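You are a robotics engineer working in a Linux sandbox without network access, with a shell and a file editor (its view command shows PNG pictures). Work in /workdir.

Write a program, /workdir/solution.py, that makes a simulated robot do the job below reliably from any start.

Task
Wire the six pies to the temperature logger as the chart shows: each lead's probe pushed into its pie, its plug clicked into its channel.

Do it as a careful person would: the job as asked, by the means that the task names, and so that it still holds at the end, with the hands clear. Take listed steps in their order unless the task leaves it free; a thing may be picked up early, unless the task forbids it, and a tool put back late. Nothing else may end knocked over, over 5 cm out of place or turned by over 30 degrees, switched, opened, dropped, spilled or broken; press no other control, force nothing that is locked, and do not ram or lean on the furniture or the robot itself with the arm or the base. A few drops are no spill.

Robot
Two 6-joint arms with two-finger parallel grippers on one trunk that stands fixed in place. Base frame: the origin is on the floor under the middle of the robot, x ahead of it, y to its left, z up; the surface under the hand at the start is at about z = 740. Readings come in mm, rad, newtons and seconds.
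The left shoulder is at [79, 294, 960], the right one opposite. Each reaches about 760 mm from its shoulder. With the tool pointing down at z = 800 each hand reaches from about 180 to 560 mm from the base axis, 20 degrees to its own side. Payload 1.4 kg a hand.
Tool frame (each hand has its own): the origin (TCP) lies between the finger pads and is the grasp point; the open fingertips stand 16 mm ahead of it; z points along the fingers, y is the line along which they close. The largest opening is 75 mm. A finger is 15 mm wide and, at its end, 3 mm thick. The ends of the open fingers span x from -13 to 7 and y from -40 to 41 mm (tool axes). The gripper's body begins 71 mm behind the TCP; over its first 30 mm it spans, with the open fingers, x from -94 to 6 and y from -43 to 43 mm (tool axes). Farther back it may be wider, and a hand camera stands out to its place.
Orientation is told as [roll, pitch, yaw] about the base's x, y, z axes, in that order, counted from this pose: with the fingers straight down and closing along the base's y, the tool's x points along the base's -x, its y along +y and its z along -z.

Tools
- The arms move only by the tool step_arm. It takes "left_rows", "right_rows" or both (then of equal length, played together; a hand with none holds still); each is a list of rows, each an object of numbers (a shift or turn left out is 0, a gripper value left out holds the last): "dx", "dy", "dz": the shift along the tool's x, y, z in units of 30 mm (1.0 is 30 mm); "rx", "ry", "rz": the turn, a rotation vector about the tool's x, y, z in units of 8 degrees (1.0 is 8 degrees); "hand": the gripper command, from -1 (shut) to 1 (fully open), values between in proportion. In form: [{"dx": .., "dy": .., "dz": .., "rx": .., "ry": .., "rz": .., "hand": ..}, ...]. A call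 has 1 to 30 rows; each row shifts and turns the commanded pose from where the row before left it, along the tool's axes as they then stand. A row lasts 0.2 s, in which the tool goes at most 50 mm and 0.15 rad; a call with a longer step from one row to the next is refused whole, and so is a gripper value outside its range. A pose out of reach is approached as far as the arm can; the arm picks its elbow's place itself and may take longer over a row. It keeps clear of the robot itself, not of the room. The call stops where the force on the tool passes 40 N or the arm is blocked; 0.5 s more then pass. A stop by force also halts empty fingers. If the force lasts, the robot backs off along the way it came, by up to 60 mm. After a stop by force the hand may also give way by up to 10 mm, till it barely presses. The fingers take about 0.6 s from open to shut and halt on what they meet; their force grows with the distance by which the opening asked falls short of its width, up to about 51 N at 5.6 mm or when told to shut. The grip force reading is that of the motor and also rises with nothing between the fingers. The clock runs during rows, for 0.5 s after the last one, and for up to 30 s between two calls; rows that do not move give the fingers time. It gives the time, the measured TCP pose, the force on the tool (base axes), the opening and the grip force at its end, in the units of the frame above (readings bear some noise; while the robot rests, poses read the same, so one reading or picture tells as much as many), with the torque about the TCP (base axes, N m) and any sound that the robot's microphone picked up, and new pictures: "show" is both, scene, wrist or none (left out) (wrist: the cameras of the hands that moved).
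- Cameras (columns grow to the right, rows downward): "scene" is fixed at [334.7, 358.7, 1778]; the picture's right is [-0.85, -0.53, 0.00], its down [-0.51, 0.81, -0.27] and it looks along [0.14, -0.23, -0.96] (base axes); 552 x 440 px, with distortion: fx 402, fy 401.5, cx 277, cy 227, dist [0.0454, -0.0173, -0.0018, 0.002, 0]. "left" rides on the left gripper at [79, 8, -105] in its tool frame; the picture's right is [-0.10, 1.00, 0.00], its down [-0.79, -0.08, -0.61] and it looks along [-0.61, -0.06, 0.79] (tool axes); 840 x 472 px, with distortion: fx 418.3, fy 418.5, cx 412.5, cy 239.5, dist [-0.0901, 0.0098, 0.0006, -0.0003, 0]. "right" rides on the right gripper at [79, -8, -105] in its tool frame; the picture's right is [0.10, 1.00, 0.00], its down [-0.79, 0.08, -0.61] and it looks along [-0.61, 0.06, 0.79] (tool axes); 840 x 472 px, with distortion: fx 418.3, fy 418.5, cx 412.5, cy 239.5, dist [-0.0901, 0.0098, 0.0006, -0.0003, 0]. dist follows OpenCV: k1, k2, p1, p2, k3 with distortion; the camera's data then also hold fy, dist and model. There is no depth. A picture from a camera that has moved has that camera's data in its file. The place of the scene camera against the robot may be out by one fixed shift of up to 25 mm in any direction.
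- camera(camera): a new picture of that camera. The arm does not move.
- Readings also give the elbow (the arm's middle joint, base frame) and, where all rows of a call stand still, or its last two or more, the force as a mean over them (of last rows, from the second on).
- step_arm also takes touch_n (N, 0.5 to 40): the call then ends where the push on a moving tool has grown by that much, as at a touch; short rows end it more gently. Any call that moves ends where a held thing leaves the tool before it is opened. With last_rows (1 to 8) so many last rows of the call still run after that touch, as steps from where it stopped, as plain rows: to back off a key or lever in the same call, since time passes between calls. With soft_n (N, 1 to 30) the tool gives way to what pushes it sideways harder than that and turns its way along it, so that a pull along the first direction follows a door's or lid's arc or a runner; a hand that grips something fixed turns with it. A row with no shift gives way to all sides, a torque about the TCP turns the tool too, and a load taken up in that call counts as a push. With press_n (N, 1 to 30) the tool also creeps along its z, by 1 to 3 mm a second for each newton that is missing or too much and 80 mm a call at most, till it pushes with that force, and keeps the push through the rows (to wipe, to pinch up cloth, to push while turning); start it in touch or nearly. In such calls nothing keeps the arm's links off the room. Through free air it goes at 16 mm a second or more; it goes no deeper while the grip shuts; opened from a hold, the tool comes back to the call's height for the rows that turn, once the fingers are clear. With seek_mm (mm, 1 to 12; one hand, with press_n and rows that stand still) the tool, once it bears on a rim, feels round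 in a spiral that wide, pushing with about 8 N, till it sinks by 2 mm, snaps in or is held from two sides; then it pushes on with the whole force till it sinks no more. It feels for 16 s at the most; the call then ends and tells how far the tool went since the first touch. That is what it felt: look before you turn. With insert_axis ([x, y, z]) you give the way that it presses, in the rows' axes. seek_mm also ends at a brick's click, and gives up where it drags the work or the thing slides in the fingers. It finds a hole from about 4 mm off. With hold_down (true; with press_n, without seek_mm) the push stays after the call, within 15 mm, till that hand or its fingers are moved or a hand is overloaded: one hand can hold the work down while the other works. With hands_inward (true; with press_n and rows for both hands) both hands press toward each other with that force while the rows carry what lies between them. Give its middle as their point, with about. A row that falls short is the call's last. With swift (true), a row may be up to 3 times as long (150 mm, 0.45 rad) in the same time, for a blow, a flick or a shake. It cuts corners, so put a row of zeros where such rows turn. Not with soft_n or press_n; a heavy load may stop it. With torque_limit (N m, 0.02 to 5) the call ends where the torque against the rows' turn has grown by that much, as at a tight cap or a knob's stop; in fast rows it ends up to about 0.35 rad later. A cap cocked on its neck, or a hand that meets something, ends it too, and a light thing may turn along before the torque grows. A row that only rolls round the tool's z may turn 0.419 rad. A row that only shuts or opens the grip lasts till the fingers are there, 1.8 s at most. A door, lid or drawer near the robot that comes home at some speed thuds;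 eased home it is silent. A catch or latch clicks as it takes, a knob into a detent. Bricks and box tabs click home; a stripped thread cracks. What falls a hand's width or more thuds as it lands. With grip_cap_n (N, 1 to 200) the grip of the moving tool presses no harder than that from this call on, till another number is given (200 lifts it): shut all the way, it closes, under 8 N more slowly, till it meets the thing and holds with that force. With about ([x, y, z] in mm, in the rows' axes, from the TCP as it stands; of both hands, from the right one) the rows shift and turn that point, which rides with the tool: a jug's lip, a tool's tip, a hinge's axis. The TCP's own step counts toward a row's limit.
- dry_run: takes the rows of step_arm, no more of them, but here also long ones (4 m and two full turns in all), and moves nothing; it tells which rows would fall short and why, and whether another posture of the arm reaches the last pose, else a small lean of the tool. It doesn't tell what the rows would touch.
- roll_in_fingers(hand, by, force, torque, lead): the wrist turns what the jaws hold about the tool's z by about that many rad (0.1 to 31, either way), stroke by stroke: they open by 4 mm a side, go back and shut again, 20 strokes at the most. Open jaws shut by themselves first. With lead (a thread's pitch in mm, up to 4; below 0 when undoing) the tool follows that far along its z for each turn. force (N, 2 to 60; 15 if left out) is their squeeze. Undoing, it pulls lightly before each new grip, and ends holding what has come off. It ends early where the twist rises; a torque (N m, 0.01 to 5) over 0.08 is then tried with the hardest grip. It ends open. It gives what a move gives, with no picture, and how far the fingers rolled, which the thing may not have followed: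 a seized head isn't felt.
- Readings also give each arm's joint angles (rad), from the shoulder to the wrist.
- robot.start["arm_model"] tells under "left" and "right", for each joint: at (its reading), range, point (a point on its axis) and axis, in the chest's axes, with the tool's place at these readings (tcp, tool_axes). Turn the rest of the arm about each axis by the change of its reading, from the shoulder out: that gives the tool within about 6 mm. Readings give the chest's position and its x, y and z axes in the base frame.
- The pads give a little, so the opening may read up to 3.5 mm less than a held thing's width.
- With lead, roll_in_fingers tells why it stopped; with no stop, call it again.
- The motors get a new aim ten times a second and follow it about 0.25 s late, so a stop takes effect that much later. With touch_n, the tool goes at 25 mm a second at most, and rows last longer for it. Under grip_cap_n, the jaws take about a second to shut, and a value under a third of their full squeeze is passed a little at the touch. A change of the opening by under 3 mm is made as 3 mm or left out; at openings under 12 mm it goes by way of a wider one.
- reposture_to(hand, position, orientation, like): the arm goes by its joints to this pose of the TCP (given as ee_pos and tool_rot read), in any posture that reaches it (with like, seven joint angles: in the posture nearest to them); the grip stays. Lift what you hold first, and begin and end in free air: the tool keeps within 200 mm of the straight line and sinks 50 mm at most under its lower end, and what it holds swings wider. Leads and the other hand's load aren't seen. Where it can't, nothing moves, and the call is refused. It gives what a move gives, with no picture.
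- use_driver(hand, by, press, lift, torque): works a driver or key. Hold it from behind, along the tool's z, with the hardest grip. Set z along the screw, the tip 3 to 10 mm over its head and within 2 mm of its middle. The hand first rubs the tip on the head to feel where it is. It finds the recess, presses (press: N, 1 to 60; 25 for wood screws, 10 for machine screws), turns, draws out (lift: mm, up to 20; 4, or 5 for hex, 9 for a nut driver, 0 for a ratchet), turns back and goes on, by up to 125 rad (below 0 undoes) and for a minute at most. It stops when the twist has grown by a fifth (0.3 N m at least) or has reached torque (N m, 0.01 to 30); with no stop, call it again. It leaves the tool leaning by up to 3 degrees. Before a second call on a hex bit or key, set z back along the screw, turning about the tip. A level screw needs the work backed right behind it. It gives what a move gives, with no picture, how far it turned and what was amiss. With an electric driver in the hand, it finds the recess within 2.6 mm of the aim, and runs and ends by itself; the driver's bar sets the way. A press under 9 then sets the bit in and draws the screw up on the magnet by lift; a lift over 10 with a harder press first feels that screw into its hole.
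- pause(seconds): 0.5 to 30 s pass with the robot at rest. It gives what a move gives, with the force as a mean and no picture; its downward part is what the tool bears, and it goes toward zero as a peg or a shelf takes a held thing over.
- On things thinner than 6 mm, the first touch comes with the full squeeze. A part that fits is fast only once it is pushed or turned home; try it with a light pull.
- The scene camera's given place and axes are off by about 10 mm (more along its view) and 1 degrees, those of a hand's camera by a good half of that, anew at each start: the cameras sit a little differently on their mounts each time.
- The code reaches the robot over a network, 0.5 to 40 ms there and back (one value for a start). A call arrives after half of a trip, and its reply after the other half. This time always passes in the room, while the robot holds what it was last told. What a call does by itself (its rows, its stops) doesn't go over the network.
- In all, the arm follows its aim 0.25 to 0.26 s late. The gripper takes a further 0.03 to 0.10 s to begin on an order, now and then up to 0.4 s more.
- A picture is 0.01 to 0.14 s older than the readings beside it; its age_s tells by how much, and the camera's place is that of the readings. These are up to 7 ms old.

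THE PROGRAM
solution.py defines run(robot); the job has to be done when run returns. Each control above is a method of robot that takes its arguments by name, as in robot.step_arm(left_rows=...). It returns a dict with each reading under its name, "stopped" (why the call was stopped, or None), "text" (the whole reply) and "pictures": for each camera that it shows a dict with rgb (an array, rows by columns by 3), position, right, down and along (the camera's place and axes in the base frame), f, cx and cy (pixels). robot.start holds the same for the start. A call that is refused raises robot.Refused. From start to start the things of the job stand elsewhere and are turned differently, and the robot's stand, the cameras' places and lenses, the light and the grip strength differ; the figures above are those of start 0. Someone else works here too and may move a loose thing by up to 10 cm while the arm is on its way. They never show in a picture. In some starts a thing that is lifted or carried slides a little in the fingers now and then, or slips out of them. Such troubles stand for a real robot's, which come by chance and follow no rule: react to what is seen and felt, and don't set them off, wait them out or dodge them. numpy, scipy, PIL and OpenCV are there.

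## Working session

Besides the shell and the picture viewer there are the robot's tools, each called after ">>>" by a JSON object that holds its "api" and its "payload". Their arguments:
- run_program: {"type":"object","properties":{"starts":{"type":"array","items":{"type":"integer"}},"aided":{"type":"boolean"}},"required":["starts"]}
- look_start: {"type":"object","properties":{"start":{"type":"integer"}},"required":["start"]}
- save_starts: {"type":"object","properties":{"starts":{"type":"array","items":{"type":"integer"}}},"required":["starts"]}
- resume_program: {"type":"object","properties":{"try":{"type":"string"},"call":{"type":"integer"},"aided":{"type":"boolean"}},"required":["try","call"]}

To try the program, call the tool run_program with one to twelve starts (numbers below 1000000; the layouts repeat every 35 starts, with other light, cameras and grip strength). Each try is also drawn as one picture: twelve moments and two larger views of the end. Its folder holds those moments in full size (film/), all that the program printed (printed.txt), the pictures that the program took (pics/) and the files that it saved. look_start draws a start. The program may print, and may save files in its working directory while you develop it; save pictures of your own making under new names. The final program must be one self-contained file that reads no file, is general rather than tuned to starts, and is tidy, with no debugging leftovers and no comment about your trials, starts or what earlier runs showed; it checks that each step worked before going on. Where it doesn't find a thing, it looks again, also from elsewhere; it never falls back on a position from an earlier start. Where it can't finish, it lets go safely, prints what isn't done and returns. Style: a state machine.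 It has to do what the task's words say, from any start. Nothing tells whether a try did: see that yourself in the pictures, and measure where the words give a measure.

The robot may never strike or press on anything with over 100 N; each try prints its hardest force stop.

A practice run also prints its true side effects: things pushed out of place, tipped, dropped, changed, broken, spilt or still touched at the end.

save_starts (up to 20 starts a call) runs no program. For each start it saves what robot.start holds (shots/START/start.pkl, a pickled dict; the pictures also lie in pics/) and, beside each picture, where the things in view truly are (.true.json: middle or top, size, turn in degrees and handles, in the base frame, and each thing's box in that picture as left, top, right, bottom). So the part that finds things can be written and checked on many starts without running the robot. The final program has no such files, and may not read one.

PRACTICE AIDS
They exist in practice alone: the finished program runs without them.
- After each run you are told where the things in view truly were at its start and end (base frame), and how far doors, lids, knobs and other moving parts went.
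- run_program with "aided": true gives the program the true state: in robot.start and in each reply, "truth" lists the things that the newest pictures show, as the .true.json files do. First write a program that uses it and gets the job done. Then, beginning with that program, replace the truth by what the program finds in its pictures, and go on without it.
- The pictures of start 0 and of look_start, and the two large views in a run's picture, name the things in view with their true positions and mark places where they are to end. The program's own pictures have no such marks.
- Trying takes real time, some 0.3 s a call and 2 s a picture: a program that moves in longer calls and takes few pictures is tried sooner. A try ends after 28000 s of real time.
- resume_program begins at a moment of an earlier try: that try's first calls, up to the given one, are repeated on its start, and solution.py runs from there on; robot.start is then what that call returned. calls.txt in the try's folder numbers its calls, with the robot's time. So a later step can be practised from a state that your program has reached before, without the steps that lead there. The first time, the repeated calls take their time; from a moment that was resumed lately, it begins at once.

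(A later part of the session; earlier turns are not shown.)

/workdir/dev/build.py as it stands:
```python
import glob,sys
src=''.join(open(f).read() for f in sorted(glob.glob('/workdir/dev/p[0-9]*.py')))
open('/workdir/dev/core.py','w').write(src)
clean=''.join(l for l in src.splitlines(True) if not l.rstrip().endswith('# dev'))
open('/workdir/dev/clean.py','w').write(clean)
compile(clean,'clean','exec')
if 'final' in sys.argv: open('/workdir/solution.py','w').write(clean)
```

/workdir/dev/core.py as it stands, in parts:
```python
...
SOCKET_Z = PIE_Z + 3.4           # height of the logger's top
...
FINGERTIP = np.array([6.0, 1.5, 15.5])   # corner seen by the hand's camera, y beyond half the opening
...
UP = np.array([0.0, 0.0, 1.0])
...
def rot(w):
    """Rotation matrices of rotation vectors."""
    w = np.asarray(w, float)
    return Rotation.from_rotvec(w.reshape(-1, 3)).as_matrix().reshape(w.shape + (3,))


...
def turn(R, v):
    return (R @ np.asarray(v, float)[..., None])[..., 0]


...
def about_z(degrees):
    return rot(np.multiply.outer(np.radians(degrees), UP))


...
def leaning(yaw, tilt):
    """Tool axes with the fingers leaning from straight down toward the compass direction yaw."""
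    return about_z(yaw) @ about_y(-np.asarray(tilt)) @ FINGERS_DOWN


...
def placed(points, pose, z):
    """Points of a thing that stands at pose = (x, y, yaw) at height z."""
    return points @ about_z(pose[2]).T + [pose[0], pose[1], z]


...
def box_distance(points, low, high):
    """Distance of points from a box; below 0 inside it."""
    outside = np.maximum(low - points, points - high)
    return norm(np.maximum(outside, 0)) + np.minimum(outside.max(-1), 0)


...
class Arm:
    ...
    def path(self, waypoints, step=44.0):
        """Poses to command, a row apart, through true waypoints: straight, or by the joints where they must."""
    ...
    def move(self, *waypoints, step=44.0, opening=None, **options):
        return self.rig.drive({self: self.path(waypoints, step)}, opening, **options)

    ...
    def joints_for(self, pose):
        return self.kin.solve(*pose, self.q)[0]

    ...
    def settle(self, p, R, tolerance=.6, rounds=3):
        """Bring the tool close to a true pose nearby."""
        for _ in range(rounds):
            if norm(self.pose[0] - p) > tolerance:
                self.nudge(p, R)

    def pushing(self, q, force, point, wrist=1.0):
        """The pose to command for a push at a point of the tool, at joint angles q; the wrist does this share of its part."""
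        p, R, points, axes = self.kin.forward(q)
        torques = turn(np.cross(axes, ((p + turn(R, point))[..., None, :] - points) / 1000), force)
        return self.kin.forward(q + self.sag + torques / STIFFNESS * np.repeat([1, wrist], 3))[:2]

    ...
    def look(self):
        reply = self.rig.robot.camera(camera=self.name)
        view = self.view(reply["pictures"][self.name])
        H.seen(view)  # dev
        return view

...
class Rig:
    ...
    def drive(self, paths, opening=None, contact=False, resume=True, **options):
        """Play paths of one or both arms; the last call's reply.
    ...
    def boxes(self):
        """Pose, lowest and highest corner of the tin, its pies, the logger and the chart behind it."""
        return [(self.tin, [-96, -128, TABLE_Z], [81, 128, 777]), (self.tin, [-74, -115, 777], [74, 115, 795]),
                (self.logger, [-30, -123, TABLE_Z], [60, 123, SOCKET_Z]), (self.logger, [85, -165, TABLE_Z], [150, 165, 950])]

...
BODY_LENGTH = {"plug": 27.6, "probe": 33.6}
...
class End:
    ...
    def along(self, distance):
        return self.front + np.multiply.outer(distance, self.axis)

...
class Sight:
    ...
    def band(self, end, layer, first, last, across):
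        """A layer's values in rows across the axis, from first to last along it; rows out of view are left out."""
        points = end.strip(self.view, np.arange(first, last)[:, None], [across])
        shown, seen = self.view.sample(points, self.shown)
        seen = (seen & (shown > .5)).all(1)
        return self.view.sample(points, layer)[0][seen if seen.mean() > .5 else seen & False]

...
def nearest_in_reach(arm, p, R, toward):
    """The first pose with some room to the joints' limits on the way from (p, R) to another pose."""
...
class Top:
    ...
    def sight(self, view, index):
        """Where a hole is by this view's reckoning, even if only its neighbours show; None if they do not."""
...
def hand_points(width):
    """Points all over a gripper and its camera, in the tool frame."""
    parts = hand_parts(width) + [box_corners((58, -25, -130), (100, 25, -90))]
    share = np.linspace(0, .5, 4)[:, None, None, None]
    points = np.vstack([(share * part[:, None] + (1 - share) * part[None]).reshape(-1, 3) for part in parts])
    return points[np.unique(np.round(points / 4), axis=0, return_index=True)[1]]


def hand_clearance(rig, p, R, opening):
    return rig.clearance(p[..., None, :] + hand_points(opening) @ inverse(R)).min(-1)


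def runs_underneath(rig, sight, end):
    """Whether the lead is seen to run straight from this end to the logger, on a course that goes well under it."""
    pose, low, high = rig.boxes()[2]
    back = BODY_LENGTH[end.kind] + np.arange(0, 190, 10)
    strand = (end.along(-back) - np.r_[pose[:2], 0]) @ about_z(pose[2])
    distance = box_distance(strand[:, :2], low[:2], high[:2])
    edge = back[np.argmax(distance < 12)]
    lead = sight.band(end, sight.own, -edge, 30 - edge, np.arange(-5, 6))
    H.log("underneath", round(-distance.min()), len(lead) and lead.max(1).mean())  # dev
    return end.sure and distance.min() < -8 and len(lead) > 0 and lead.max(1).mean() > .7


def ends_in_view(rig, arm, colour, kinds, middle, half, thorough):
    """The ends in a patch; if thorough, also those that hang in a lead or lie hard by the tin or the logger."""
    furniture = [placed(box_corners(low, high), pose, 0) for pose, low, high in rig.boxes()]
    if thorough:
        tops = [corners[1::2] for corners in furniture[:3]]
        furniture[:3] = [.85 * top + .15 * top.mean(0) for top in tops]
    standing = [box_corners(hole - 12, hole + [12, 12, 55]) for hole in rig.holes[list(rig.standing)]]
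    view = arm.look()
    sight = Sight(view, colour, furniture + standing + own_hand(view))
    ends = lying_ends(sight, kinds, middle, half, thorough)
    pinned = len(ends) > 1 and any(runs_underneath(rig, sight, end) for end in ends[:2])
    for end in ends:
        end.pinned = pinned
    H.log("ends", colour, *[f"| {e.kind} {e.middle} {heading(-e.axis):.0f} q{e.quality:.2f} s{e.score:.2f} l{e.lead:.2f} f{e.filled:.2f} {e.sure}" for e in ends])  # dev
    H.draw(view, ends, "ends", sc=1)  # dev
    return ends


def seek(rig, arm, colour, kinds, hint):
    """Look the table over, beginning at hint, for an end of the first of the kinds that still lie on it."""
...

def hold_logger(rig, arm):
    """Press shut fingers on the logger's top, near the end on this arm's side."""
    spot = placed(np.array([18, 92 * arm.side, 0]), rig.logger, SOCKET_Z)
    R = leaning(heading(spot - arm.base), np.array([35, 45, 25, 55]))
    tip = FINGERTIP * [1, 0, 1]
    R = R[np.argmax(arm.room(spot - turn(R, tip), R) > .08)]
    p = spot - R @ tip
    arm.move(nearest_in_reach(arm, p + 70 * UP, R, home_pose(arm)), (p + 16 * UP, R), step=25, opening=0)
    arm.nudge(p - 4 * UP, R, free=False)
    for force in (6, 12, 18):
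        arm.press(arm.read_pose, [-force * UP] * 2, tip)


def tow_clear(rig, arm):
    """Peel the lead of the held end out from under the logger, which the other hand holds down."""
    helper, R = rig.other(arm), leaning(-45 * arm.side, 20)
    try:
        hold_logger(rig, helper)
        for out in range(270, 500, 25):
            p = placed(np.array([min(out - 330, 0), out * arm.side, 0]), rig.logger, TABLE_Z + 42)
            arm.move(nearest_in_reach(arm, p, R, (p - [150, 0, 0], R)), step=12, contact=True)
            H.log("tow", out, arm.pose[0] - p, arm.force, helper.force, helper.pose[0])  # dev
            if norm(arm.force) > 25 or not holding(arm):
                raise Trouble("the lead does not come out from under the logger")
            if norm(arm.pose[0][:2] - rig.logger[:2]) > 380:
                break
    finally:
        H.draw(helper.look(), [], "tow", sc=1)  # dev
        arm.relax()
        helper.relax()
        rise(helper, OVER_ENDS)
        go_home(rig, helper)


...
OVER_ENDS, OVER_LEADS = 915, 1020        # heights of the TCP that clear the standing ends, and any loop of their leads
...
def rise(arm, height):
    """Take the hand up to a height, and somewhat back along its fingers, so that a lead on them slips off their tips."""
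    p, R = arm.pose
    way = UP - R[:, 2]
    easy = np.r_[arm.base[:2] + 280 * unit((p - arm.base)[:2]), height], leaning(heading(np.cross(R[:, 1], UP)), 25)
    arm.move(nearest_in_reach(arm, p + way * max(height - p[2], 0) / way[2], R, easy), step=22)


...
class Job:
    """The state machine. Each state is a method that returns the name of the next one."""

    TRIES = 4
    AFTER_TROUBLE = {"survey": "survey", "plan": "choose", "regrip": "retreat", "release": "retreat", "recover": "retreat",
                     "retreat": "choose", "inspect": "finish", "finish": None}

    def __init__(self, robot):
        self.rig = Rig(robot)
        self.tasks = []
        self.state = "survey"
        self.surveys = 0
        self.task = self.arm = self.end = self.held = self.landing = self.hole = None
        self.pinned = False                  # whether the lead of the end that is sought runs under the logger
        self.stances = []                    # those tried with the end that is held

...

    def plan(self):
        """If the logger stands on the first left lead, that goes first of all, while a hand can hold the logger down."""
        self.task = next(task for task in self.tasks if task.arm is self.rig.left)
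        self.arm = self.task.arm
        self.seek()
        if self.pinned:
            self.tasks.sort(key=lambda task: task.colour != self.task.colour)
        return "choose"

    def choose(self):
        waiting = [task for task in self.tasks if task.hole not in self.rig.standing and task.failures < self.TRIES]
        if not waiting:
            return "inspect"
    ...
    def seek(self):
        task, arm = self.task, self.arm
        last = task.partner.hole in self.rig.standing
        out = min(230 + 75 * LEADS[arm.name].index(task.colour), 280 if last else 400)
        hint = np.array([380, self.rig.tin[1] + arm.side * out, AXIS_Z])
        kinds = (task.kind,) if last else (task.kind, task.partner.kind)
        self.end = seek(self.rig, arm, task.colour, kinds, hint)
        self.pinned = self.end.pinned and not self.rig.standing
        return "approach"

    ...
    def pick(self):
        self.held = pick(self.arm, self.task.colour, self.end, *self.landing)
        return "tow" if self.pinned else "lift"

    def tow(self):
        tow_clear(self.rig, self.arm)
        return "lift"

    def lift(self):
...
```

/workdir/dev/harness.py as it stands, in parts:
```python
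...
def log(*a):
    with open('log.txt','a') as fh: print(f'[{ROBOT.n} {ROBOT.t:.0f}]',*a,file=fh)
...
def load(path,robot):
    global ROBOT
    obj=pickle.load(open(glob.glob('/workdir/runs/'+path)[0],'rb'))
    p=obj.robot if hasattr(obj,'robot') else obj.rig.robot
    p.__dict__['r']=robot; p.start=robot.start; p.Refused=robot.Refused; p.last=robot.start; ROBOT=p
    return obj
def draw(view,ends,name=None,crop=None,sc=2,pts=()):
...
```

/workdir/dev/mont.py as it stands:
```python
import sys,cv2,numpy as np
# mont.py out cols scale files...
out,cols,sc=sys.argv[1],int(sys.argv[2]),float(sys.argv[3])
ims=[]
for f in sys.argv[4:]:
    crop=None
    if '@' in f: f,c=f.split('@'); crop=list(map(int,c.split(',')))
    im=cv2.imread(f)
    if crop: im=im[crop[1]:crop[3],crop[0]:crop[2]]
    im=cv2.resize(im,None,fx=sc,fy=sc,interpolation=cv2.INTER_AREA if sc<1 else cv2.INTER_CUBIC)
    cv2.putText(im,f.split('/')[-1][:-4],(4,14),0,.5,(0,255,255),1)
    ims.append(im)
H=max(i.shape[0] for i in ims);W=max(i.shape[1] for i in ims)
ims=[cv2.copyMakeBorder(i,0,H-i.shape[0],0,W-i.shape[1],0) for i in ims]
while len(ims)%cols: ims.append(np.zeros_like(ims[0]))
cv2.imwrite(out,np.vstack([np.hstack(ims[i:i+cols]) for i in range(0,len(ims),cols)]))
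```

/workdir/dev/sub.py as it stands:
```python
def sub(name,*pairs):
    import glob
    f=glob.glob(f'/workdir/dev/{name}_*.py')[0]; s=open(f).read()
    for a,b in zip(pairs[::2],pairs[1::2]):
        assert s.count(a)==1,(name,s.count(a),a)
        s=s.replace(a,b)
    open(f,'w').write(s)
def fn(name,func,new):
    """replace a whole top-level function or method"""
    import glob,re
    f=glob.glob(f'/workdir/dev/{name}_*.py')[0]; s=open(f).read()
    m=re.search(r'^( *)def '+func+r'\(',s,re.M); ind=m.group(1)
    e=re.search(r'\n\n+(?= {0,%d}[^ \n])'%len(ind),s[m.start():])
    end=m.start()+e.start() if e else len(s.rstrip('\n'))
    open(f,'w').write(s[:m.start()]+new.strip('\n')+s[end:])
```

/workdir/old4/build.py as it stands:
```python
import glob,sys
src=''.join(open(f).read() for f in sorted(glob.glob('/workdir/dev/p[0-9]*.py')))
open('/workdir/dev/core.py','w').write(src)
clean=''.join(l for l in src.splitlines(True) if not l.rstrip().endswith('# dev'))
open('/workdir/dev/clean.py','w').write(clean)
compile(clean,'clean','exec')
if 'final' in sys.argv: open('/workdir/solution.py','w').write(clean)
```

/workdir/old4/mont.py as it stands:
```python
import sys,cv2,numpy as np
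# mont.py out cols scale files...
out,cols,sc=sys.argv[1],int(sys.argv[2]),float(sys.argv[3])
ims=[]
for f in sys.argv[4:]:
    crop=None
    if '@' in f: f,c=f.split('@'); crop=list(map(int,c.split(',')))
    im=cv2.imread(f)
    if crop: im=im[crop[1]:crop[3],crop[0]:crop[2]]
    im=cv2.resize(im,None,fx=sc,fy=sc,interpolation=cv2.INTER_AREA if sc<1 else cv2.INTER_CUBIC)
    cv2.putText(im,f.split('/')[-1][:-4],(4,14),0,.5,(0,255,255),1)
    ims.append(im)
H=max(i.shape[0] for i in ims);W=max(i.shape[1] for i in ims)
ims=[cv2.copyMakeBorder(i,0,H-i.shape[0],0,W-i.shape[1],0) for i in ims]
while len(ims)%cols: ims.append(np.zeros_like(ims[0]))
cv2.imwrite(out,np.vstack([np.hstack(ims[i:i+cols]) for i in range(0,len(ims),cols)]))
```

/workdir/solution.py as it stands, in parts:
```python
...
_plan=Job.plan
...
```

```bash
cd /workdir && cat dev/p7_insert.py
```

```text
# ---------------------------------------------------------------- putting an end into its hole

FEELING_FORCE = 4.0
TESTING_FORCE = {"plug": 10.0, "probe": 5.5}
# Where the tip is set down, one touch after the other: beyond the hole as the camera sees it, and to its side.
TOUCHES = np.array([[5, 0, 0], [0, 0, 0], [0, 0, 0], [-2, 0, 0], [2, 0, 0], [-4, 1, 0], [-6, 0, 0], [4, -1, 0]])
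OVER_ENDS, OVER_LEADS = 915, 1020        # heights of the TCP that clear the standing ends, and any loop of their leads


def upright_pose(held, tip, stance):
    """Pose of the hand that holds an end with its tip at a point.

    A stance is the hand's compass direction and the degrees by which the end leans from upright along it."""
    yaw, lean = np.moveaxis(stance, -1, 0)
    R = leaning(yaw, swing_of(held))
    R = rot(np.radians(lean)[..., None] * R[..., 1]) @ rot(np.cross(turn(R, held.axis), -UP)) @ R
    return tip - turn(R, held.tip), R


def stances(rig, arm, held, index, leans=(0,)):
    """Stances over a hole, and their merit: 1 with ample room, 0 or less with none."""
    hole, offsets = rig.holes[index], np.array(list(itertools.product(range(-40, 41, 10), leans)), float)
    options = offsets + [heading(hole - arm.base), 0]
    over = lambda height: upright_pose(held, hole + height * UP, options)
    depth = PIN_LENGTH[held.kind]
    q, room = arm.reading_for(*over(-depth - 12))[2:]
    room = np.minimum(room, arm.room(*over(25)))
    gap = hand_clearance(rig, *over(-depth), RELEASE_OPENING)
    cramped = np.clip(.05 - room_from_frame(*arm.pushing(q, -20 * UP, held.tip), arm.side), 0, .15)
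    merit = np.minimum(np.minimum((room - .02) / .07, (gap + 8) / 16), 1) - np.abs(offsets) @ [.005, .25]
    return options, np.where(room > .005, merit - 3 * cramped * np.clip(merit, 0, 1), -2)


def plan_swing(rig, arm, held, index):
    """The least swing that will do for a hole, the one that suits it best, and the largest."""
    swings = np.arange(22, 59, 3)
    merit = stances(rig, arm, swung(held, swings[:, None]), index)[1].max(1)
    good = swings[merit > min(.05, merit.max() - .3)]
    least, most = good.min() - 1, good.max() + 1
    wanted = min(max(31, least + 9), least + .45 * (most - least))
    H.log("swings", merit.round(1).tolist(), least, wanted, most)  # dev
    return min(least, wanted - 5), wanted, min(most + 1, max(42, wanted + 7))


def choose_stance(rig, arm, held, index, tried):
    """The best stance over a hole, if possible one that differs from those that were tried."""
    hole = rig.holes[index]
    options, merit = stances(rig, arm, held, index, leans=(0, -2.5, 2.5, -4.5, 4.5))
    worn = sum(np.abs(options[:, 0] - stance[0]) < 15 for stance in tried)
    for k in np.argsort(.6 * worn - merit)[:20]:
        H.log("stance", options[k], f"merit {merit[k]:.2f}")  # dev
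        heights = 26, -PIN_LENGTH[held.kind] - 15
        if merit[k] > -.8 and arm.reaches(*(upright_pose(held, hole + height * UP, options[k]) for height in heights)):
            return options[k]
    raise Trouble("the hand has no room over the hole")


def hover(rig, arm, held, index, tried):
    """Bring the held end upright over its hole, wherever that is now; the hole's place and the stance."""
    top, moved = rig.tops[index // 6], True
    low = np.interp(swing_of(held), (42, 54), (26, 16))      # any higher, the hole would be out of the picture
    for _ in range(4):
        hole, stance = rig.holes[index], choose_stance(rig, arm, held, index, tried)
        nearer = hole - 60 * unit((hole - arm.base) * [1, 1, 0])
        over = lambda height: nearest_in_reach(arm, *upright_pose(held, hole + height * UP, stance),
                                               upright_pose(swung(held, 55), nearer + height * UP, stance))
        if rig.standing:
            arm.move(over(80), over(50), over(low))
        else:
            p, R = arm.pose          # a low way drags the lead's other end least
            arm.move(nearest_in_reach(arm, np.r_[p[:2], over(26)[0][2]], R, over(26)), over(26), over(low))
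        view = arm.look()
        seen = top.sight(view, index)
        if seen is not None or not moved or top.holes_seen(view, top.pose, within=4):
            return hole if seen is None else seen, stance
        arm.move(over(80), viewpoint(arm, np.r_[top.pose[:2], top.z], 290, stance[0], 15, ahead=14))
        if not top.track(arm.look()):
            raise Trouble("the %s is not where it was" % top.name)
        moved = norm(rig.holes[index] - hole) > 5
    raise Trouble("the %s keeps moving" % top.name)


def tip_of(arm, held):
    return held.carried(*arm.pose).tip


def lift_off(arm, height):
    """Read positions that take the tool straight up to a height."""
    p = arm.read_pose[0]
    return np.array([p] + [np.r_[p[:2], height]] * 2)


def touch_down(arm, held, p, R):
    """Set the tip down at a read pose and lean on it lightly.

    It comes in from one side each time, so that the joints' friction and play act alike."""
    way_in = np.array([[-4, 5, 9], [-4, 5, 9], [0, 0, 6], [0, 0, 3], [0, 0, 0], [0, 0, -3], [0, 0, -3]])
    way_in = p + way_in @ about_z(heading(p - arm.base)).T
    arm.press((np.vstack([lift_off(arm, p[2] + 9), way_in]), R), np.zeros(3))
    arm.press(arm.read_pose, [-FEELING_FORCE * UP] * 2, held.tip)


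def lead_beside(view, colour, held):
    """Whether a coloured lead shows so close to the tip of the held end that its body might pinch it."""
    view = in_tool_frame(view)
    spokes = rot(np.multiply.outer(np.radians(np.arange(0, 360, 30)), held.axis))[..., 1]
    rings = held.tip - 4 * held.axis + np.multiply.outer([4, 5.5, 7], spokes)
    return view.sample(rings, Sight(view, colour).neutral)[0].mean() < .96


def brush_aside(arm, p, R):
    """Take the tip round a read pose, just above the top, so that no lead stays where the body would pinch it."""
    radii = np.r_[5, 8, np.full(9, 12), 6]
    circle = radii[:, None] * about_z(heading(arm.read_pose[0] - p) + 45 * np.arange(len(radii)))[..., 0]
    arm.press((np.vstack([lift_off(arm, p[2]), p + circle]), R), np.zeros(3))


def is_caught(arm, held):
    """Whether the tip stays put when it is pushed to either side with hardly any weight on it."""
    p, R = arm.read_pose
    for sign, limit in ((1, 9), (-1, 13)):
        before = arm.read_pose[0]
        arm.press((p, R), [3 * sign * R[:, 1] - 1.5 * UP] * 2, held.tip)
        H.log("caught", f"{abs((arm.read_pose[0] - before) @ R[:, 1]):.1f}", arm.read_pose[0] - p, arm.force)  # dev
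        if abs((arm.read_pose[0] - before) @ R[:, 1]) > limit:
            return False
    arm.press((p, R), [-FEELING_FORCE * UP] * 2, held.tip)
    return True


def works_in(arm, held, level, miss):
    """Stir the tip toward a hole close by and push on it; whether it sinks below the top's level and is held there."""
    down, depth = -FEELING_FORCE * UP, lambda: level - tip_of(arm, held)[2]
    p, R = arm.read_pose
    if depth() < 5:
        sideways = np.r_[np.linspace(1.2, 2.2, 8), 0][:, None] * about_z(45 * np.arange(9))[..., 0]
        arm.press((p + np.clip(miss, -2, 2), R), down + sideways, held.tip)
        H.log("stir", f"{depth():.1f}", arm.read_pose[0] - p, arm.force)  # dev
    if depth() < 1:
        return False
    p, R = arm.read_pose
    arm.press((p - 2.5 * UP, R), [-TESTING_FORCE[held.kind] * UP] * 3, held.tip)
    H.log("sink", f"{depth():.1f}", arm.force)  # dev
    return arm.rig.snapped or depth() > 4.5 and is_caught(arm, held)


def enter(rig, arm, colour, held, index, hole, stance):
    """Try to bring the tip of the held end into its hole; the end in the tool frame, and whether it is in.

    The tip is first set down just beyond the hole, where the camera sees both on one level.
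    Each further touch is aimed by what the last one missed."""
    top = rig.tops[index // 6]
    arm.nudge(*upright_pose(held, hole + 13 * UP, stance))
    view = arm.look()
    held, seen = in_hand_again(view, colour, held), top.sight(view, index)
    hole = hole if seen is None else seen
    H.draw(view, [held.carried(*arm.pose)], "aim", 130, 2, [hole])  # dev
    axes, level = about_z(heading(hole - view.pos)), hole[2]
    p, R = arm.reading_near(*upright_pose(held, hole, stance))
    for count, offset in enumerate(TOUCHES @ axes.T):
        touch_down(arm, held, p + offset, R)
        view = arm.look()
        held = in_hand_again(view, colour, held)
        tip = tip_of(arm, held)
        seen = top.hole_near(view, index, tip - offset)
        miss = -offset if seen is None else np.clip(seen - tip, -10, 10)
        ahead, aside, _ = miss @ axes
        H.log("touch", count, f"miss {ahead:.1f} {aside:.1f} seen {seen is not None} depth {level - tip[2]:.1f} by reading", (hole - tip) @ axes, arm.force)  # dev
        H.draw(view, [held.carried(*arm.pose)], "touch", 130, 2, [tip + miss])  # dev
        crowded = count < 2 and lead_beside(view, colour, held)
        if seen is not None and (ahead < -3 or abs(aside) > 2.5):
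            level = tip[2]
        elif not crowded and works_in(arm, held, level, miss):
            return held, True
        p, depth = p + offset + miss, level - tip_of(arm, held)[2]
        if crowded or count == 0 and rig.standing and depth < 3:
            H.log("brush", crowded, f"{depth:.1f}")  # dev
            brush_aside(arm, np.r_[p[:2], arm.read_pose[0][2] + max(depth + 1, 2)], R)
    arm.press((lift_off(arm, p[2] + 15), R), np.zeros(3))
    return held, False


def push_home(rig, arm, held):
    """Push an entered end straight down, harder and harder, until it snaps in and once more; whether it did."""
    p, R = arm.read_pose

    def press(force, ahead):
        reply = arm.press((np.r_[p[:2], arm.read_pose[0][2] - ahead], R), [-force * UP] * 3, held.tip)
        H.log("press", force, f"depth {(PIE_Z if held.kind == 'probe' else SOCKET_Z) - tip_of(arm, held)[2]:.1f}", arm.read_pose[0] - p, arm.force, reply["stopped"], rig.snapped)  # dev
        return holding(arm) and not reply["stopped"] and norm((arm.read_pose[0] - p)[:2]) < 5 + force / 5

    for force in range(8 if held.kind == "probe" else 12, 37, 4):
        if not press(force, 3 if force < 10 else 2):
            break
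        if rig.snapped:
            press(min(force + 4, max(force, 24)), 2)
            break
    if holding(arm):
        if force > 12 and arm.force[2] > force / 2:
            press(force / 2, 0)
        press(4, 0)
    arm.relax()
    return rig.snapped


def take_again(rig, arm, colour, held, index):
    """Grip an end that stands part of the way in its hole; the end in the tool frame."""
    held = swung(End(held.kind, GRIP + GRIP_TO_FRONT[held.kind] * UP, UP), swing_of(held))
    stance, tip = choose_stance(rig, arm, held, index, []), rig.holes[index] - 9 * UP
    for back in (110, 45, 22, 8, 0):
        p, R = upright_pose(held, tip, stance)
        if back > 40:
            arm.move(nearest_in_reach(arm, p - back * R[:, 2], R, (p, R)), step=22, opening=RELEASE_OPENING + 4)
        else:
            arm.settle(p - back * R[:, 2], R, tolerance=1.2, rounds=2)
        if 0 < back < 100:
            view, front = arm.look(), tip + PIN_LENGTH[held.kind] * UP
            sight = Sight(view, colour, own_hand(view))
            place = lambda x: End(held.kind, front + x @ [UP, R[:, 1]], np.tile(-UP, (len(x), 1)))
            found = sight.refine(place, sight.search(place, (4 + back // 3, 3 + back // 6))[0], np.full(2, 20.0))
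            H.log("standing", back, found.tip - tip, f"q{found.quality:.2f}")  # dev
            H.draw(view, [found], "standing", 100)  # dev
            if found.quality < .35:
                raise Trouble("the %s %s does not stand in its hole" % (colour, held.kind))
            tip = found.tip
    arm.stay(opening=0, grip_cap_n=FULL_GRIP)
    return in_hand(arm.look(), colour, held, (6, 3, 1, 0, 1), (4, 2.5, 2, .7, 2), trust=.5)


def withdraw(arm):
    """Open the fingers and draw them back along their length, so that they slip out from under any lead."""
    arm.stay(2, opening=RELEASE_OPENING)
    p, R = arm.pose
    drawn = lambda height: nearest_in_reach(arm, p + R[:, 2] * height / R[2, 2], R, (p + height * UP, R))
    arm.move(drawn(18), step=12)
    arm.move(drawn(45), drawn(OVER_ENDS - p[2]), step=22)


def rise(arm, height):
    """Take the hand up to a height, and somewhat back along its fingers, so that a lead on them slips off their tips."""
    p, R = arm.pose
    way = UP - R[:, 2]
    easy = np.r_[arm.base[:2] + 280 * unit((p - arm.base)[:2]), height], leaning(heading(np.cross(R[:, 1], UP)), 25)
    arm.move(nearest_in_reach(arm, p + way * max(height - p[2], 0) / way[2], R, easy), step=22)


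def draw_out(arm):
    """Lift the held end straight up, out of any hole that it is in; whether it came."""
    p, R = arm.pose
    for height in (12, 25, 40):
        arm.nudge(p + height * UP, R, free=False)
        if arm.pose[0][2] - p[2] < height - 11:
            return False
    return True
```

```bash
cd /workdir && mkdir -p old8 && cp dev/p[1-8]_*.py old8/ && cat > tmp/e.py <<'E'
import sys; sys.path.insert(0,'/workdir/dev')
from sub import *
fn('p5','runs_underneath','''
def depth_underneath(rig, sight, end):
    """How far in under the logger the lead goes, if it is seen to run there straight from this end; else 0."""
    pose, low, high = rig.boxes()[2]
    back = BODY_LENGTH[end.kind] + np.arange(0, 190, 10)
    strand = (end.along(-back) - np.r_[pose[:2], 0]) @ about_z(pose[2])
    distance = box_distance(strand[:, :2], low[:2], high[:2])
    edge = back[np.argmax(distance < 12)]
    lead = sight.band(end, sight.own, -edge, 30 - edge, np.arange(-5, 6))
    H.log("underneath", round(-distance.min()), len(lead) and lead.max(1).mean())  # dev
    return -distance.min() if end.sure and distance.min() < -8 and len(lead) and lead.max(1).mean() > .7 else 0
''')
sub('p5','''    pinned = len(ends) > 1 and any(runs_underneath(rig, sight, end) for end in ends[:2])
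    for end in ends:
        end.pinned = pinned
''','''    for end in ends:
        end.underneath = max(depth_underneath(rig, sight, other) for other in ends[:2]) if len(ends) > 1 else 0
''')
fn('p5','hold_logger','''
def pose_at_logger(rig, arm, tip, travel):
    """A pose with the tip of the shut fingers at the logger's end on this arm's side, from which it can travel along."""
    spot = placed(np.array([24, 123 * arm.side, 0]), rig.logger, SOCKET_Z - 15)
    outward = about_z(rig.logger[2])[:, 1] * arm.side
    yaw, tilt, roll = np.array(list(itertools.product((0, 20, 40, 60), (0, 15, 30, 45), (15, 25, 35))), float).T
    Rs = rot(np.multiply.outer(np.radians(-arm.side * roll), [1, 0, 0])) @ leaning(-arm.side * yaw, tilt)
    ps = spot - turn(Rs, tip)
    room = np.min([arm.room(ps + offset, Rs) for offset in (25 * outward + 30 * UP, travel - 50 * outward)], 0)
    k = np.argmax(np.minimum(room, .15) + .03 * np.minimum(hand_clearance(rig, ps + 10 * outward - 12 * UP, Rs, 0), 5))
    H.log("at logger", arm.name, yaw[k], tilt[k], roll[k], room[k])  # dev
    return ps[k], Rs[k]
''')
fn('p5','tow_clear','''
def shift_logger(rig, distance):
    """Lift the logger's left end between both hands, and set the logger down a little farther to the right."""
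    tip, leftward = FINGERTIP * UP, about_z(rig.logger[2])[:, 1]
    poses = {arm: pose_at_logger(rig, arm, tip, -distance * leftward) for arm in rig.arms}
    for arm, (p, R) in poses.items():
        beside = p + 14 * arm.side * leftward
        arm.move(nearest_in_reach(arm, beside + 70 * UP, R, (beside, R)), (beside, R), step=30, opening=0)
        arm.settle(p + 3 * arm.side * leftward, R, tolerance=2, rounds=2)
    starts = {arm: arm.read_pose for arm in rig.arms}
    moved = lambda: rig.left.read_pose[0] - starts[rig.left][0]

    def clasp(squeeze, heave, shift):
        forces = {rig.left: heave * UP - squeeze * leftward, rig.right: squeeze * leftward}
        rig.drive({arm: [arm.pushing(arm.joints_for((p - shift * leftward, R)), forces[arm], tip)] * 2
                   for arm, (p, R) in starts.items()}, contact=True)
        H.log("clasp", squeeze, heave, shift, moved(), rig.right.read_pose[0] - starts[rig.right][0], rig.left.force, rig.right.force)  # dev

    for squeeze in (3, 7, 11):
        clasp(squeeze, 0, 0)
    clasped, heave, shift = moved(), 0, 0
    while (clasped - moved()) @ leftward < distance and shift < distance + 30:
        if (moved() - clasped)[2] < 11 and heave < 12:
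            heave += 1.5
        else:
            if not shift: H.draw(rig.left.look(), [], "heaved", sc=1); rig.robot.camera(camera="scene")  # dev
            shift += 6
        clasp(11, heave, shift)
    H.draw(rig.left.look(), [], "shifted", sc=1)  # dev
    shift = (clasped - moved()) @ leftward
    for squeeze, share in ((11, .66), (11, .33), (9, 0), (4, 0), (-2, 0)):
        clasp(squeeze, share * heave, shift)
    for arm in rig.arms:
        rise(arm, OVER_ENDS)
''')
sub('p8','''"plan": "choose", "regrip"''','''"plan": "choose", "unhook": "retreat", "regrip"''',
'''        self.pinned = False                  # whether the lead of the end that is sought runs under the logger
''','',
'''        self.pinned = self.end.pinned and not self.rig.standing
''','',
'''        return "tow" if self.pinned else "lift"

    def tow(self):
        tow_clear(self.rig, self.arm)
        return "lift"
''','''        return "lift"
''')
fn('p8','plan','''
    def plan(self):
        """See whether the logger stands on the left lead that lies next to it."""
        self.task = next(task for task in self.tasks if task.arm is self.rig.left)
        self.arm = self.task.arm
        self.seek()
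        return "unhook" if self.end.underneath else "choose"

    def unhook(self):
        shift_logger(self.rig, min(self.end.underneath + 8, 32))
        return "retreat"
''')
E
python3 tmp/e.py && python3 dev/build.py && cat > tmp/t.py <<'E'
import sys,glob,pickle; sys.path.insert(0,'/workdir/dev')
import core; from core import *
import harness as H
H.log=print
for k in (229,241):
    job=pickle.load(open(glob.glob(f'runs/034_start{k}/ck/*_plan.pkl')[0],'rb')); rig=job.rig
    for arm in rig.arms:
        p,R=pose_at_logger(rig,arm,FINGERTIP*UP,np.array([0,-30,0]))
        pts=p+hand_points(0)@R.T
        print(p,R[:,2],'clear',hand_clearance(rig,p,R,0),hand_clearance(rig,p+[0,10*arm.side,-12],R,0),'lowest',pts[:,2].min())
E
python3 tmp/t.py
```

```text
at logger left 0.0 30.0 25.0 0.7725898040701643
[480.6 130.6 792.2] [ 0.5 -0.4 -0.8] clear -4.60037519951166 5.39952125933948 lowest 775.4094699391869
at logger right 0.0 30.0 25.0 0.8117011723039638
[ 481.7 -126.7  792.2] [ 0.5  0.4 -0.8] clear -4.64539129824 5.354505160611154 lowest 775.4094699391869
at logger left 0.0 30.0 25.0 0.5993907709522502
[545.9 118.3 792.2] [ 0.5 -0.4 -0.8] clear -4.73901023349643 5.258173377504733 lowest 775.4094699391869
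at logger right 0.0 30.0 25.0 0.6814770712882157
[ 540.1 -138.9  792.2] [ 0.5  0.4 -0.8] clear -4.5042480025079215 5.492935608493241 lowest 775.4094699391869
```

```bash
cd /workdir && python3 - <<'E'
import sys; sys.path.insert(0,'/workdir/dev')
from sub import *
sub('p5','p + 14 * arm.side * leftward','p + 18 * arm.side * leftward','p + 3 * arm.side * leftward','p + 6 * arm.side * leftward')
E
python3 dev/build.py && cat > solution.py <<'E'
import sys,os; sys.path.insert(0,'/workdir/dev')
import core
from core import *
import harness as H
H.STOP=lambda job: job.state=='choose' and (len(job.rig.standing)>=2 or sum(t.failures for t in job.tasks)>=1)
_plan=Job.plan
def plan(self):
    self.tasks.sort(key=lambda t:t.colour!='green'); return _plan(self)
Job.plan=plan
E
```

```text
(no output)
```

>>> {"api": "run_program", "payload": {"starts": [404,416,439,451]}}

```text
start 404: the program ran to its end; ended at 147 s after 147 calls; force stops 0; side effects: none; picture: runs/035_start404/film.png
truly, at the start (base frame, mm): red lead middle [385.0, 367.0, 743.0]; red probe middle [267.0, 433.0, 746.0], turned -111.0 degrees; red plug middle [260.0, 395.0, 746.0], turned -111.0 degrees; blue lead middle [402.0, 318.0, 744.0]; blue probe middle [272.0, 345.0, 746.0], turned -102.0 degrees; blue plug middle [275.0, 313.0, 746.0], turned -94.0 degrees; green lead middle [487.0, 126.0, 743.0]; green probe middle [390.0, 218.0, 746.0], turned -125.0 degrees; green plug middle [373.0, 184.0, 746.0], turned -125.0 degrees; black lead middle [388.0, -177.0, 743.0]; black probe middle [254.0, -187.0, 746.0], turned -77.0 degrees; black plug middle [268.0, -222.0, 746.0], turned -77.0 degrees; white lead middle [452.0, -241.0, 743.0]; white probe middle [321.0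, -270.0, 746.0], turned -69.0 degrees; white plug middle [340.0, -304.0, 746.0], turned -69.0 degrees; purple lead middle [465.0, -354.0, 743.0]
truly, at the end (base frame, mm): red lead middle [385.0, 367.0, 743.0]; blue lead middle [402.0, 318.0, 744.0]; green lead middle [450.0, 142.0, 760.0]; green probe middle [474.0, 249.0, 746.0], turned -143.0 degrees; black lead middle [386.0, -174.0, 743.0]; black probe middle [253.0, -187.0, 746.0], turned -75.0 degrees; black plug middle [268.0, -222.0, 746.0], turned -77.0 degrees; white lead middle [452.0, -241.0, 743.0]; white probe middle [321.0, -270.0, 746.0], turned -69.0 degrees; white plug middle [340.0, -304.0, 746.0], turned -69.0 degrees; purple lead middle [465.0, -354.0, 743.0]; purple probe middle [350.0, -423.0, 746.0], turned -51.0 degrees; purple plug middle [379.0, -448.0, 746.0], turned -51.0 degrees; pie tin middle [328.0, -1.0, 766.0], turned -92.0 degrees; temperature logger middle [475.0, -4.0, 768.0], turned -87.0 degrees
swing: the held green plug is not seen from the side
not done: the green plug, the green probe, the black probe, the black plug, the white probe, the white plug, the purple plug, the purple probe, the blue probe, the blue plug, the red probe, the red plug

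start 416: the program ran to its end; ended at 148 s after 146 calls; force stops 0; side effects: none; picture: runs/035_start416/film.png
truly, at the start (base frame, mm): red lead middle [446.0, 317.0, 743.0]; red probe middle [325.0, 382.0, 746.0], turned -112.0 degrees; red plug middle [324.0, 343.0, 746.0], turned -107.0 degrees; blue lead middle [449.0, 243.0, 743.0]; blue probe middle [320.0, 282.0, 746.0], turned -101.0 degrees; blue plug middle [322.0, 244.0, 746.0], turned -95.0 degrees; green lead middle [540.0, 118.0, 743.0]; green probe middle [430.0, 195.0, 746.0], turned -116.0 degrees; green plug middle [419.0, 158.0, 746.0], turned -116.0 degrees; black lead middle [447.0, -178.0, 743.0]; black probe middle [313.0, -186.0, 746.0], turned -78.0 degrees; black plug middle [327.0, -222.0, 746.0], turned -78.0 degrees; white lead middle [578.0, -228.0, 743.0]; white probe middle [445.0, -215.0, 746.0], turned -87.0 degrees; white plug middle [453.0, -252.0, 746.0], turned -87.0 degrees; purple lead middle [443.0, -416.0, 743.0]
truly, at the end (base frame, mm): red lead middle [446.0, 317.0, 743.0]; red probe middle [325.0, 382.0, 746.0], turned -112.0 degrees; red plug middle [324.0, 343.0, 746.0], turned -107.0 degrees; blue lead middle [449.0, 243.0, 743.0]; blue probe middle [320.0, 282.0, 746.0], turned -101.0 degrees; blue plug middle [322.0, 244.0, 746.0], turned -95.0 degrees; green lead middle [472.0, 138.0, 755.0]; green probe middle [428.0, 221.0, 746.0], turned -113.0 degrees; green plug middle [336.0, 205.0, 746.0], turned -95.0 degrees; black lead middle [444.0, -178.0, 743.0]; black probe middle [307.0, -188.0, 746.0], turned -78.0 degrees; black plug middle [327.0, -222.0, 746.0], turned -78.0 degrees; white lead middle [578.0, -228.0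, 743.0]; white probe middle [445.0, -215.0, 746.0], turned -87.0 degrees; white plug middle [453.0, -252.0, 746.0], turned -87.0 degrees; purple lead middle [443.0, -416.0, 743.0]
swing: the held green plug is not seen from the side
not done: the green plug, the green probe, the black probe, the black plug, the white probe, the white plug, the purple plug, the purple probe, the blue probe, the blue plug, the red probe, the red plug

start 439: the program ran to its end; ended at 151 s after 146 calls; force stops 0; side effects: none; picture: runs/035_start439/film.png
truly, at the start (base frame, mm): red lead middle [385.0, 367.0, 743.0]; red probe middle [267.0, 433.0, 746.0], turned -111.0 degrees; red plug middle [260.0, 395.0, 746.0], turned -111.0 degrees; blue lead middle [402.0, 318.0, 744.0]; blue probe middle [272.0, 345.0, 746.0], turned -102.0 degrees; blue plug middle [275.0, 313.0, 746.0], turned -94.0 degrees; green lead middle [487.0, 126.0, 743.0]; green probe middle [390.0, 218.0, 746.0], turned -125.0 degrees; green plug middle [373.0, 184.0, 746.0], turned -125.0 degrees; black lead middle [388.0, -177.0, 743.0]; black probe middle [254.0, -187.0, 746.0], turned -77.0 degrees; black plug middle [268.0, -222.0, 746.0], turned -77.0 degrees; white lead middle [452.0, -241.0, 743.0]; white probe middle [321.0, -270.0, 746.0], turned -69.0 degrees; white plug middle [340.0, -304.0, 746.0], turned -69.0 degrees; purple lead middle [465.0, -354.0, 743.0]
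truly, at the end (base frame, mm): red lead middle [385.0, 367.0, 743.0]; red probe middle [267.0, 433.0, 746.0], turned -111.0 degrees; red plug middle [260.0, 395.0, 746.0], turned -111.0 degrees; blue lead middle [402.0, 318.0, 744.0]; blue probe middle [272.0, 345.0, 746.0], turned -102.0 degrees; blue plug middle [275.0, 313.0, 746.0], turned -94.0 degrees; green lead middle [461.0, 133.0, 763.0]; green probe middle [547.0, 242.0, 746.0], turned -174.0 degrees; black lead middle [386.0, -177.0, 743.0]; black probe middle [251.0, -187.0, 746.0], turned -77.0 degrees; black plug middle [268.0, -222.0, 746.0], turned -77.0 degrees; white lead middle [452.0, -241.0, 743.0]; white probe middle [321.0, -270.0, 746.0], turned -69.0 degrees; white plug middle [340.0, -304.0, 746.0], turned -69.0 degrees; purple lead middle [465.0, -354.0, 743.0]; purple probe middle [350.0, -423.0, 746.0], turned -51.0 degrees
swing: the held green plug is not seen from the side
not done: the green plug, the green probe, the black probe, the black plug, the white probe, the white plug, the purple plug, the purple probe, the blue probe, the blue plug, the red probe, the red plug

start 451: the program ran to its end; ended at 146 s after 146 calls; force stops 0; side effects: none; picture: runs/035_start451/film.png
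truly, at the start (base frame, mm): red lead middle [446.0, 317.0, 743.0]; red probe middle [325.0, 382.0, 746.0], turned -112.0 degrees; red plug middle [324.0, 342.0, 746.0], turned -107.0 degrees; blue lead middle [449.0, 243.0, 743.0]; blue probe middle [320.0, 282.0, 746.0], turned -101.0 degrees; blue plug middle [322.0, 244.0, 746.0], turned -95.0 degrees; green lead middle [540.0, 118.0, 743.0]; green probe middle [430.0, 195.0, 746.0], turned -116.0 degrees; green plug middle [419.0, 158.0, 746.0], turned -116.0 degrees; black lead middle [447.0, -178.0, 743.0]; black probe middle [313.0, -186.0, 746.0], turned -78.0 degrees; black plug middle [327.0, -222.0, 746.0], turned -78.0 degrees; white lead middle [578.0, -228.0, 743.0]; white probe middle [445.0, -215.0, 746.0], turned -87.0 degrees; white plug middle [452.0, -253.0, 746.0], turned -87.0 degrees; purple lead middle [443.0, -416.0, 743.0]
truly, at the end (base frame, mm): red lead middle [446.0, 317.0, 743.0]; red probe middle [325.0, 382.0, 746.0], turned -112.0 degrees; red plug middle [324.0, 342.0, 746.0], turned -107.0 degrees; blue lead middle [449.0, 243.0, 743.0]; blue probe middle [320.0, 282.0, 746.0], turned -101.0 degrees; blue plug middle [322.0, 244.0, 746.0], turned -95.0 degrees; green lead middle [492.0, 125.0, 759.0]; green probe middle [472.0, 205.0, 746.0], turned -117.0 degrees; green plug middle [340.0, 142.0, 746.0], turned 52.0 degrees; black lead middle [445.0, -177.0, 743.0]; black probe middle [309.0, -187.0, 746.0], turned -79.0 degrees; black plug middle [327.0, -222.0, 746.0], turned -78.0 degrees; white lead middle [578.0, -228.0, 743.0]; white probe middle [445.0, -215.0, 746.0], turned -87.0 degrees; white plug middle [452.0, -253.0, 746.0], turned -87.0 degrees; purple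 lead middle [443.0, -416.0, 743.0]
swing: the held green plug is not seen from the side
not done: the green plug, the green probe, the black probe, the black plug, the white probe, the white plug, the purple plug, the purple probe, the blue probe, the blue plug, the red probe, the red plug
```

```bash
cd /workdir && for k in 404 416; do grep -e clasp -e MOVED -e "at logger" -e "match" runs/035_start$k/log.txt | cut -c1-170; done;  python3 dev/mont.py tmp/m.png 2 0.9 $(for k in 404 416; do ls runs/035_start$k/dbg/*{heaved,shifted}.png; done)
```

```text
[72 64] at logger left 0.0 30.0 25.0 0.7701013390094396
[72 64] at logger right 0.0 30.0 25.0 0.8105146438859703
[78 75] clasp 3 0 0 [-0.5 -1.1  0.2] [-0.1  0.6  0.7] [-1.1  2.7 -0.4] [-1.7 -2.3  0.8]
[79 76] clasp 7 0 0 [-1.1 -3.   0.7] [-0.3  2.3  0.9] [-0.3  6.7  0.1] [-0.7 -6.8  0.3]
[80 77] clasp 11 0 0 [-1.3 -4.7  0.8] [-0.3  3.3  1.4] [0.2 9.3 0.3] [  0.4 -10.1  -0.7]
[81 78] clasp 11 1.5 0 [-1.  -4.7  1.3] [-0.3  3.3  1.4] [-3.2 10.5 -0.4] [  0.  -10.3  -1.3]
[82 79] clasp 11 3.0 0 [-1.1 -4.6  2.1] [-0.3  3.3  1.4] [ 0.3 10.  -1.2] [  0.2 -10.7  -1.4]
[83 80] clasp 11 4.5 0 [-0.5 -4.9  3.6] [-0.3  3.3  1.4] [ 3.2 10.4 -4.4] [-0.6 -9.4 -0.8]
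[84 80] clasp 11 6.0 0 [-0.3 -4.9  3.9] [-0.3  3.3  1.4] [-0.6 11.2 -4.2] [ 0.1 -9.1 -1. ]
[85 81] clasp 11 7.5 0 [ 0.8 -5.1  5.4] [-0.3  3.3  1.4] [-2.3 10.2 -3.5] [-0.4 -9.  -0.2]
[86 82] clasp 11 9.0 0 [ 1.9 -5.2  9. ] [-0.3  3.2  1.3] [-1.2 10.4 -4.2] [ -0.5 -10.   -0.8]
[87 83] clasp 11 10.5 0 [ 8.2 -5.9 16.4] [-0.4  2.8  1.2] [-0.9 11.6 -4.4] [ -1.1 -10.2   0. ]
[90 84] clasp 11 10.5 6 [ 10.5 -73.3  58.2] [-4.2  8.   3.5] [ 1.7 -0.6 -2.4] [ 1.2 -6.4 -0.5]
[92 85] clasp 11 6.930000000000001 68.57665041183193 [   7.2 -141.6   77.5] [-12.  -16.2  14.1] [-2.6  2.7 -0.4] [ 4.9 -0.2 -1.7]
[93 86] clasp 11 3.4650000000000003 68.57665041183193 [  -0.7 -135.7   56. ] [-11.9 -16.9  13.6] [ 1.  -0.7  0.3] [1.7 0.3 0.1]
[94 87] clasp 9 0.0 68.57665041183193 [ -10.9 -119.1   25.9] [ -9.8 -24.   12.4] [-3.3 -0.1  1.5] [1.1 0.5 0.7]
[95 88] clasp 4 0.0 68.57665041183193 [  -5.7 -106.1   20.8] [ -3.8 -47.8   5.6] [-0.1 -1.7  2.2] [ 0.5  0.2 -0.5]
[96 89] clasp -2 0.0 68.57665041183193 [  3.7 -92.5  19.4] [  1.1 -78.1  -1.7] [-1.8 -2.6  5.1] [ 0.6  0.4 -1.6]
[106 102] MOVED logger [ 7.4  5.1 -4.1] [2, 3, 4, 5]
[145 144] match logger [-19.8   2.9   9. ] 0.80 here 0.06
[145 144] MOVED logger [-20.8   1.9   8.6] [0, 1, 2, 3, 4, 5]
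[68 62] at logger left 0.0 30.0 25.0 0.618371781886513
[68 62] at logger right 0.0 30.0 25.0 0.6802142607638049
[75 74] clasp 3 0 0 [ 0.  -1.5  0.8] [-0.5  3.4  0.9] [-1.3  3.4  0.8] [-0.1 -3.2  0. ]
[76 75] clasp 7 0 0 [-0.5 -3.5  0.9] [-0.6  4.8  1.2] [-1.   6.7 -0.2] [ 0.1 -6.8  0.6]
[77 76] clasp 11 0 0 [-1.  -5.   1.5] [-1.   6.1  1.3] [-4.  10.2 -1.4] [ 0.1 -9.9  0.2]
[78 77] clasp 11 1.5 0 [-0.6 -5.6  2.5] [-1.1  6.1  1.3] [ 0.8 10.1 -2. ] [  0.4 -10.5   0.8]
[79 78] clasp 11 3.0 0 [ 0.  -5.4  3.4] [-1.1  6.1  1.3] [-0.2  8.1 -3.3] [-0.9 -9.6  1.3]
[80 79] clasp 11 4.5 0 [-0.1 -5.4  4.2] [-1.1  6.1  1.3] [ 0.   9.5 -3.9] [  1.  -10.4  -1.1]
[81 80] clasp 11 6.0 0 [ 1.4 -5.5  5.8] [-1.   6.   1.3] [-1.3 10.2 -4.3] [  0.6 -10.4   0.1]
[82 81] clasp 11 7.5 0 [ 3.1 -5.9  7.9] [-1.1  5.9  1.3] [-1.7 10.6 -4.3] [ 0.2 -9.4  0.7]
[83 82] clasp 11 9.0 0 [ 9.9 -6.7 15.6] [-1.1  5.7  1.1] [ 0.3  9.8 -6.2] [  0.7 -10.4   0. ]
[86 83] clasp 11 9.0 6 [16.  -9.1 20.9] [-1.5  4.7  1.3] [ 1.1 11.3 -4.8] [ 0.4 -8.8  0. ]
[87 84] clasp 11 9.0 12 [  6.1 -92.8  74.6] [-7.  10.6  2.4] [ 1.5 -0.6 -0.1] [-0.3 -6.9 -1.1]
[89 85] clasp 11 5.94 87.6369611233103 [  -1.6 -168.4   80.8] [-16.1 -26.1  13.3] [-1.9  0.6  0. ] [ 1.3 -0.3 -0.3]
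[90 86] clasp 11 2.97 87.6369611233103 [ -11.1 -162.2   58.9] [-16.3 -26.3  13.2] [-1.1  1.1  0.6] [ 1.4 -0.2  0.4]
[91 87] clasp 9 0.0 87.6369611233103 [ -15.  -145.5   30.4] [-14.2 -35.7  11. ] [ 0.2 -0.5 -0.5] [-0.8  0.  -0.5]
[92 88] clasp 4 0.0 87.6369611233103 [  -5.9 -121.3   20.9] [ -7.2 -63.7   4.3] [-0.6 -0.6  1.7] [ 1.   0.7 -0.1]
[93 89] clasp -2 0.0 87.6369611233103 [   2.3 -106.6   19.5] [  0.9 -97.9  -0.6] [-5.7 -0.6  3.5] [0.6 0.  0.3]
[103 102] MOVED logger [ 4.8  7.1 -5.1] [2, 4, 5]
[144 145] match logger [88.5  2.7  9. ] 0.47 here 0.05
[144 145] MOVED logger [88.5  2.7  9. ] []
```

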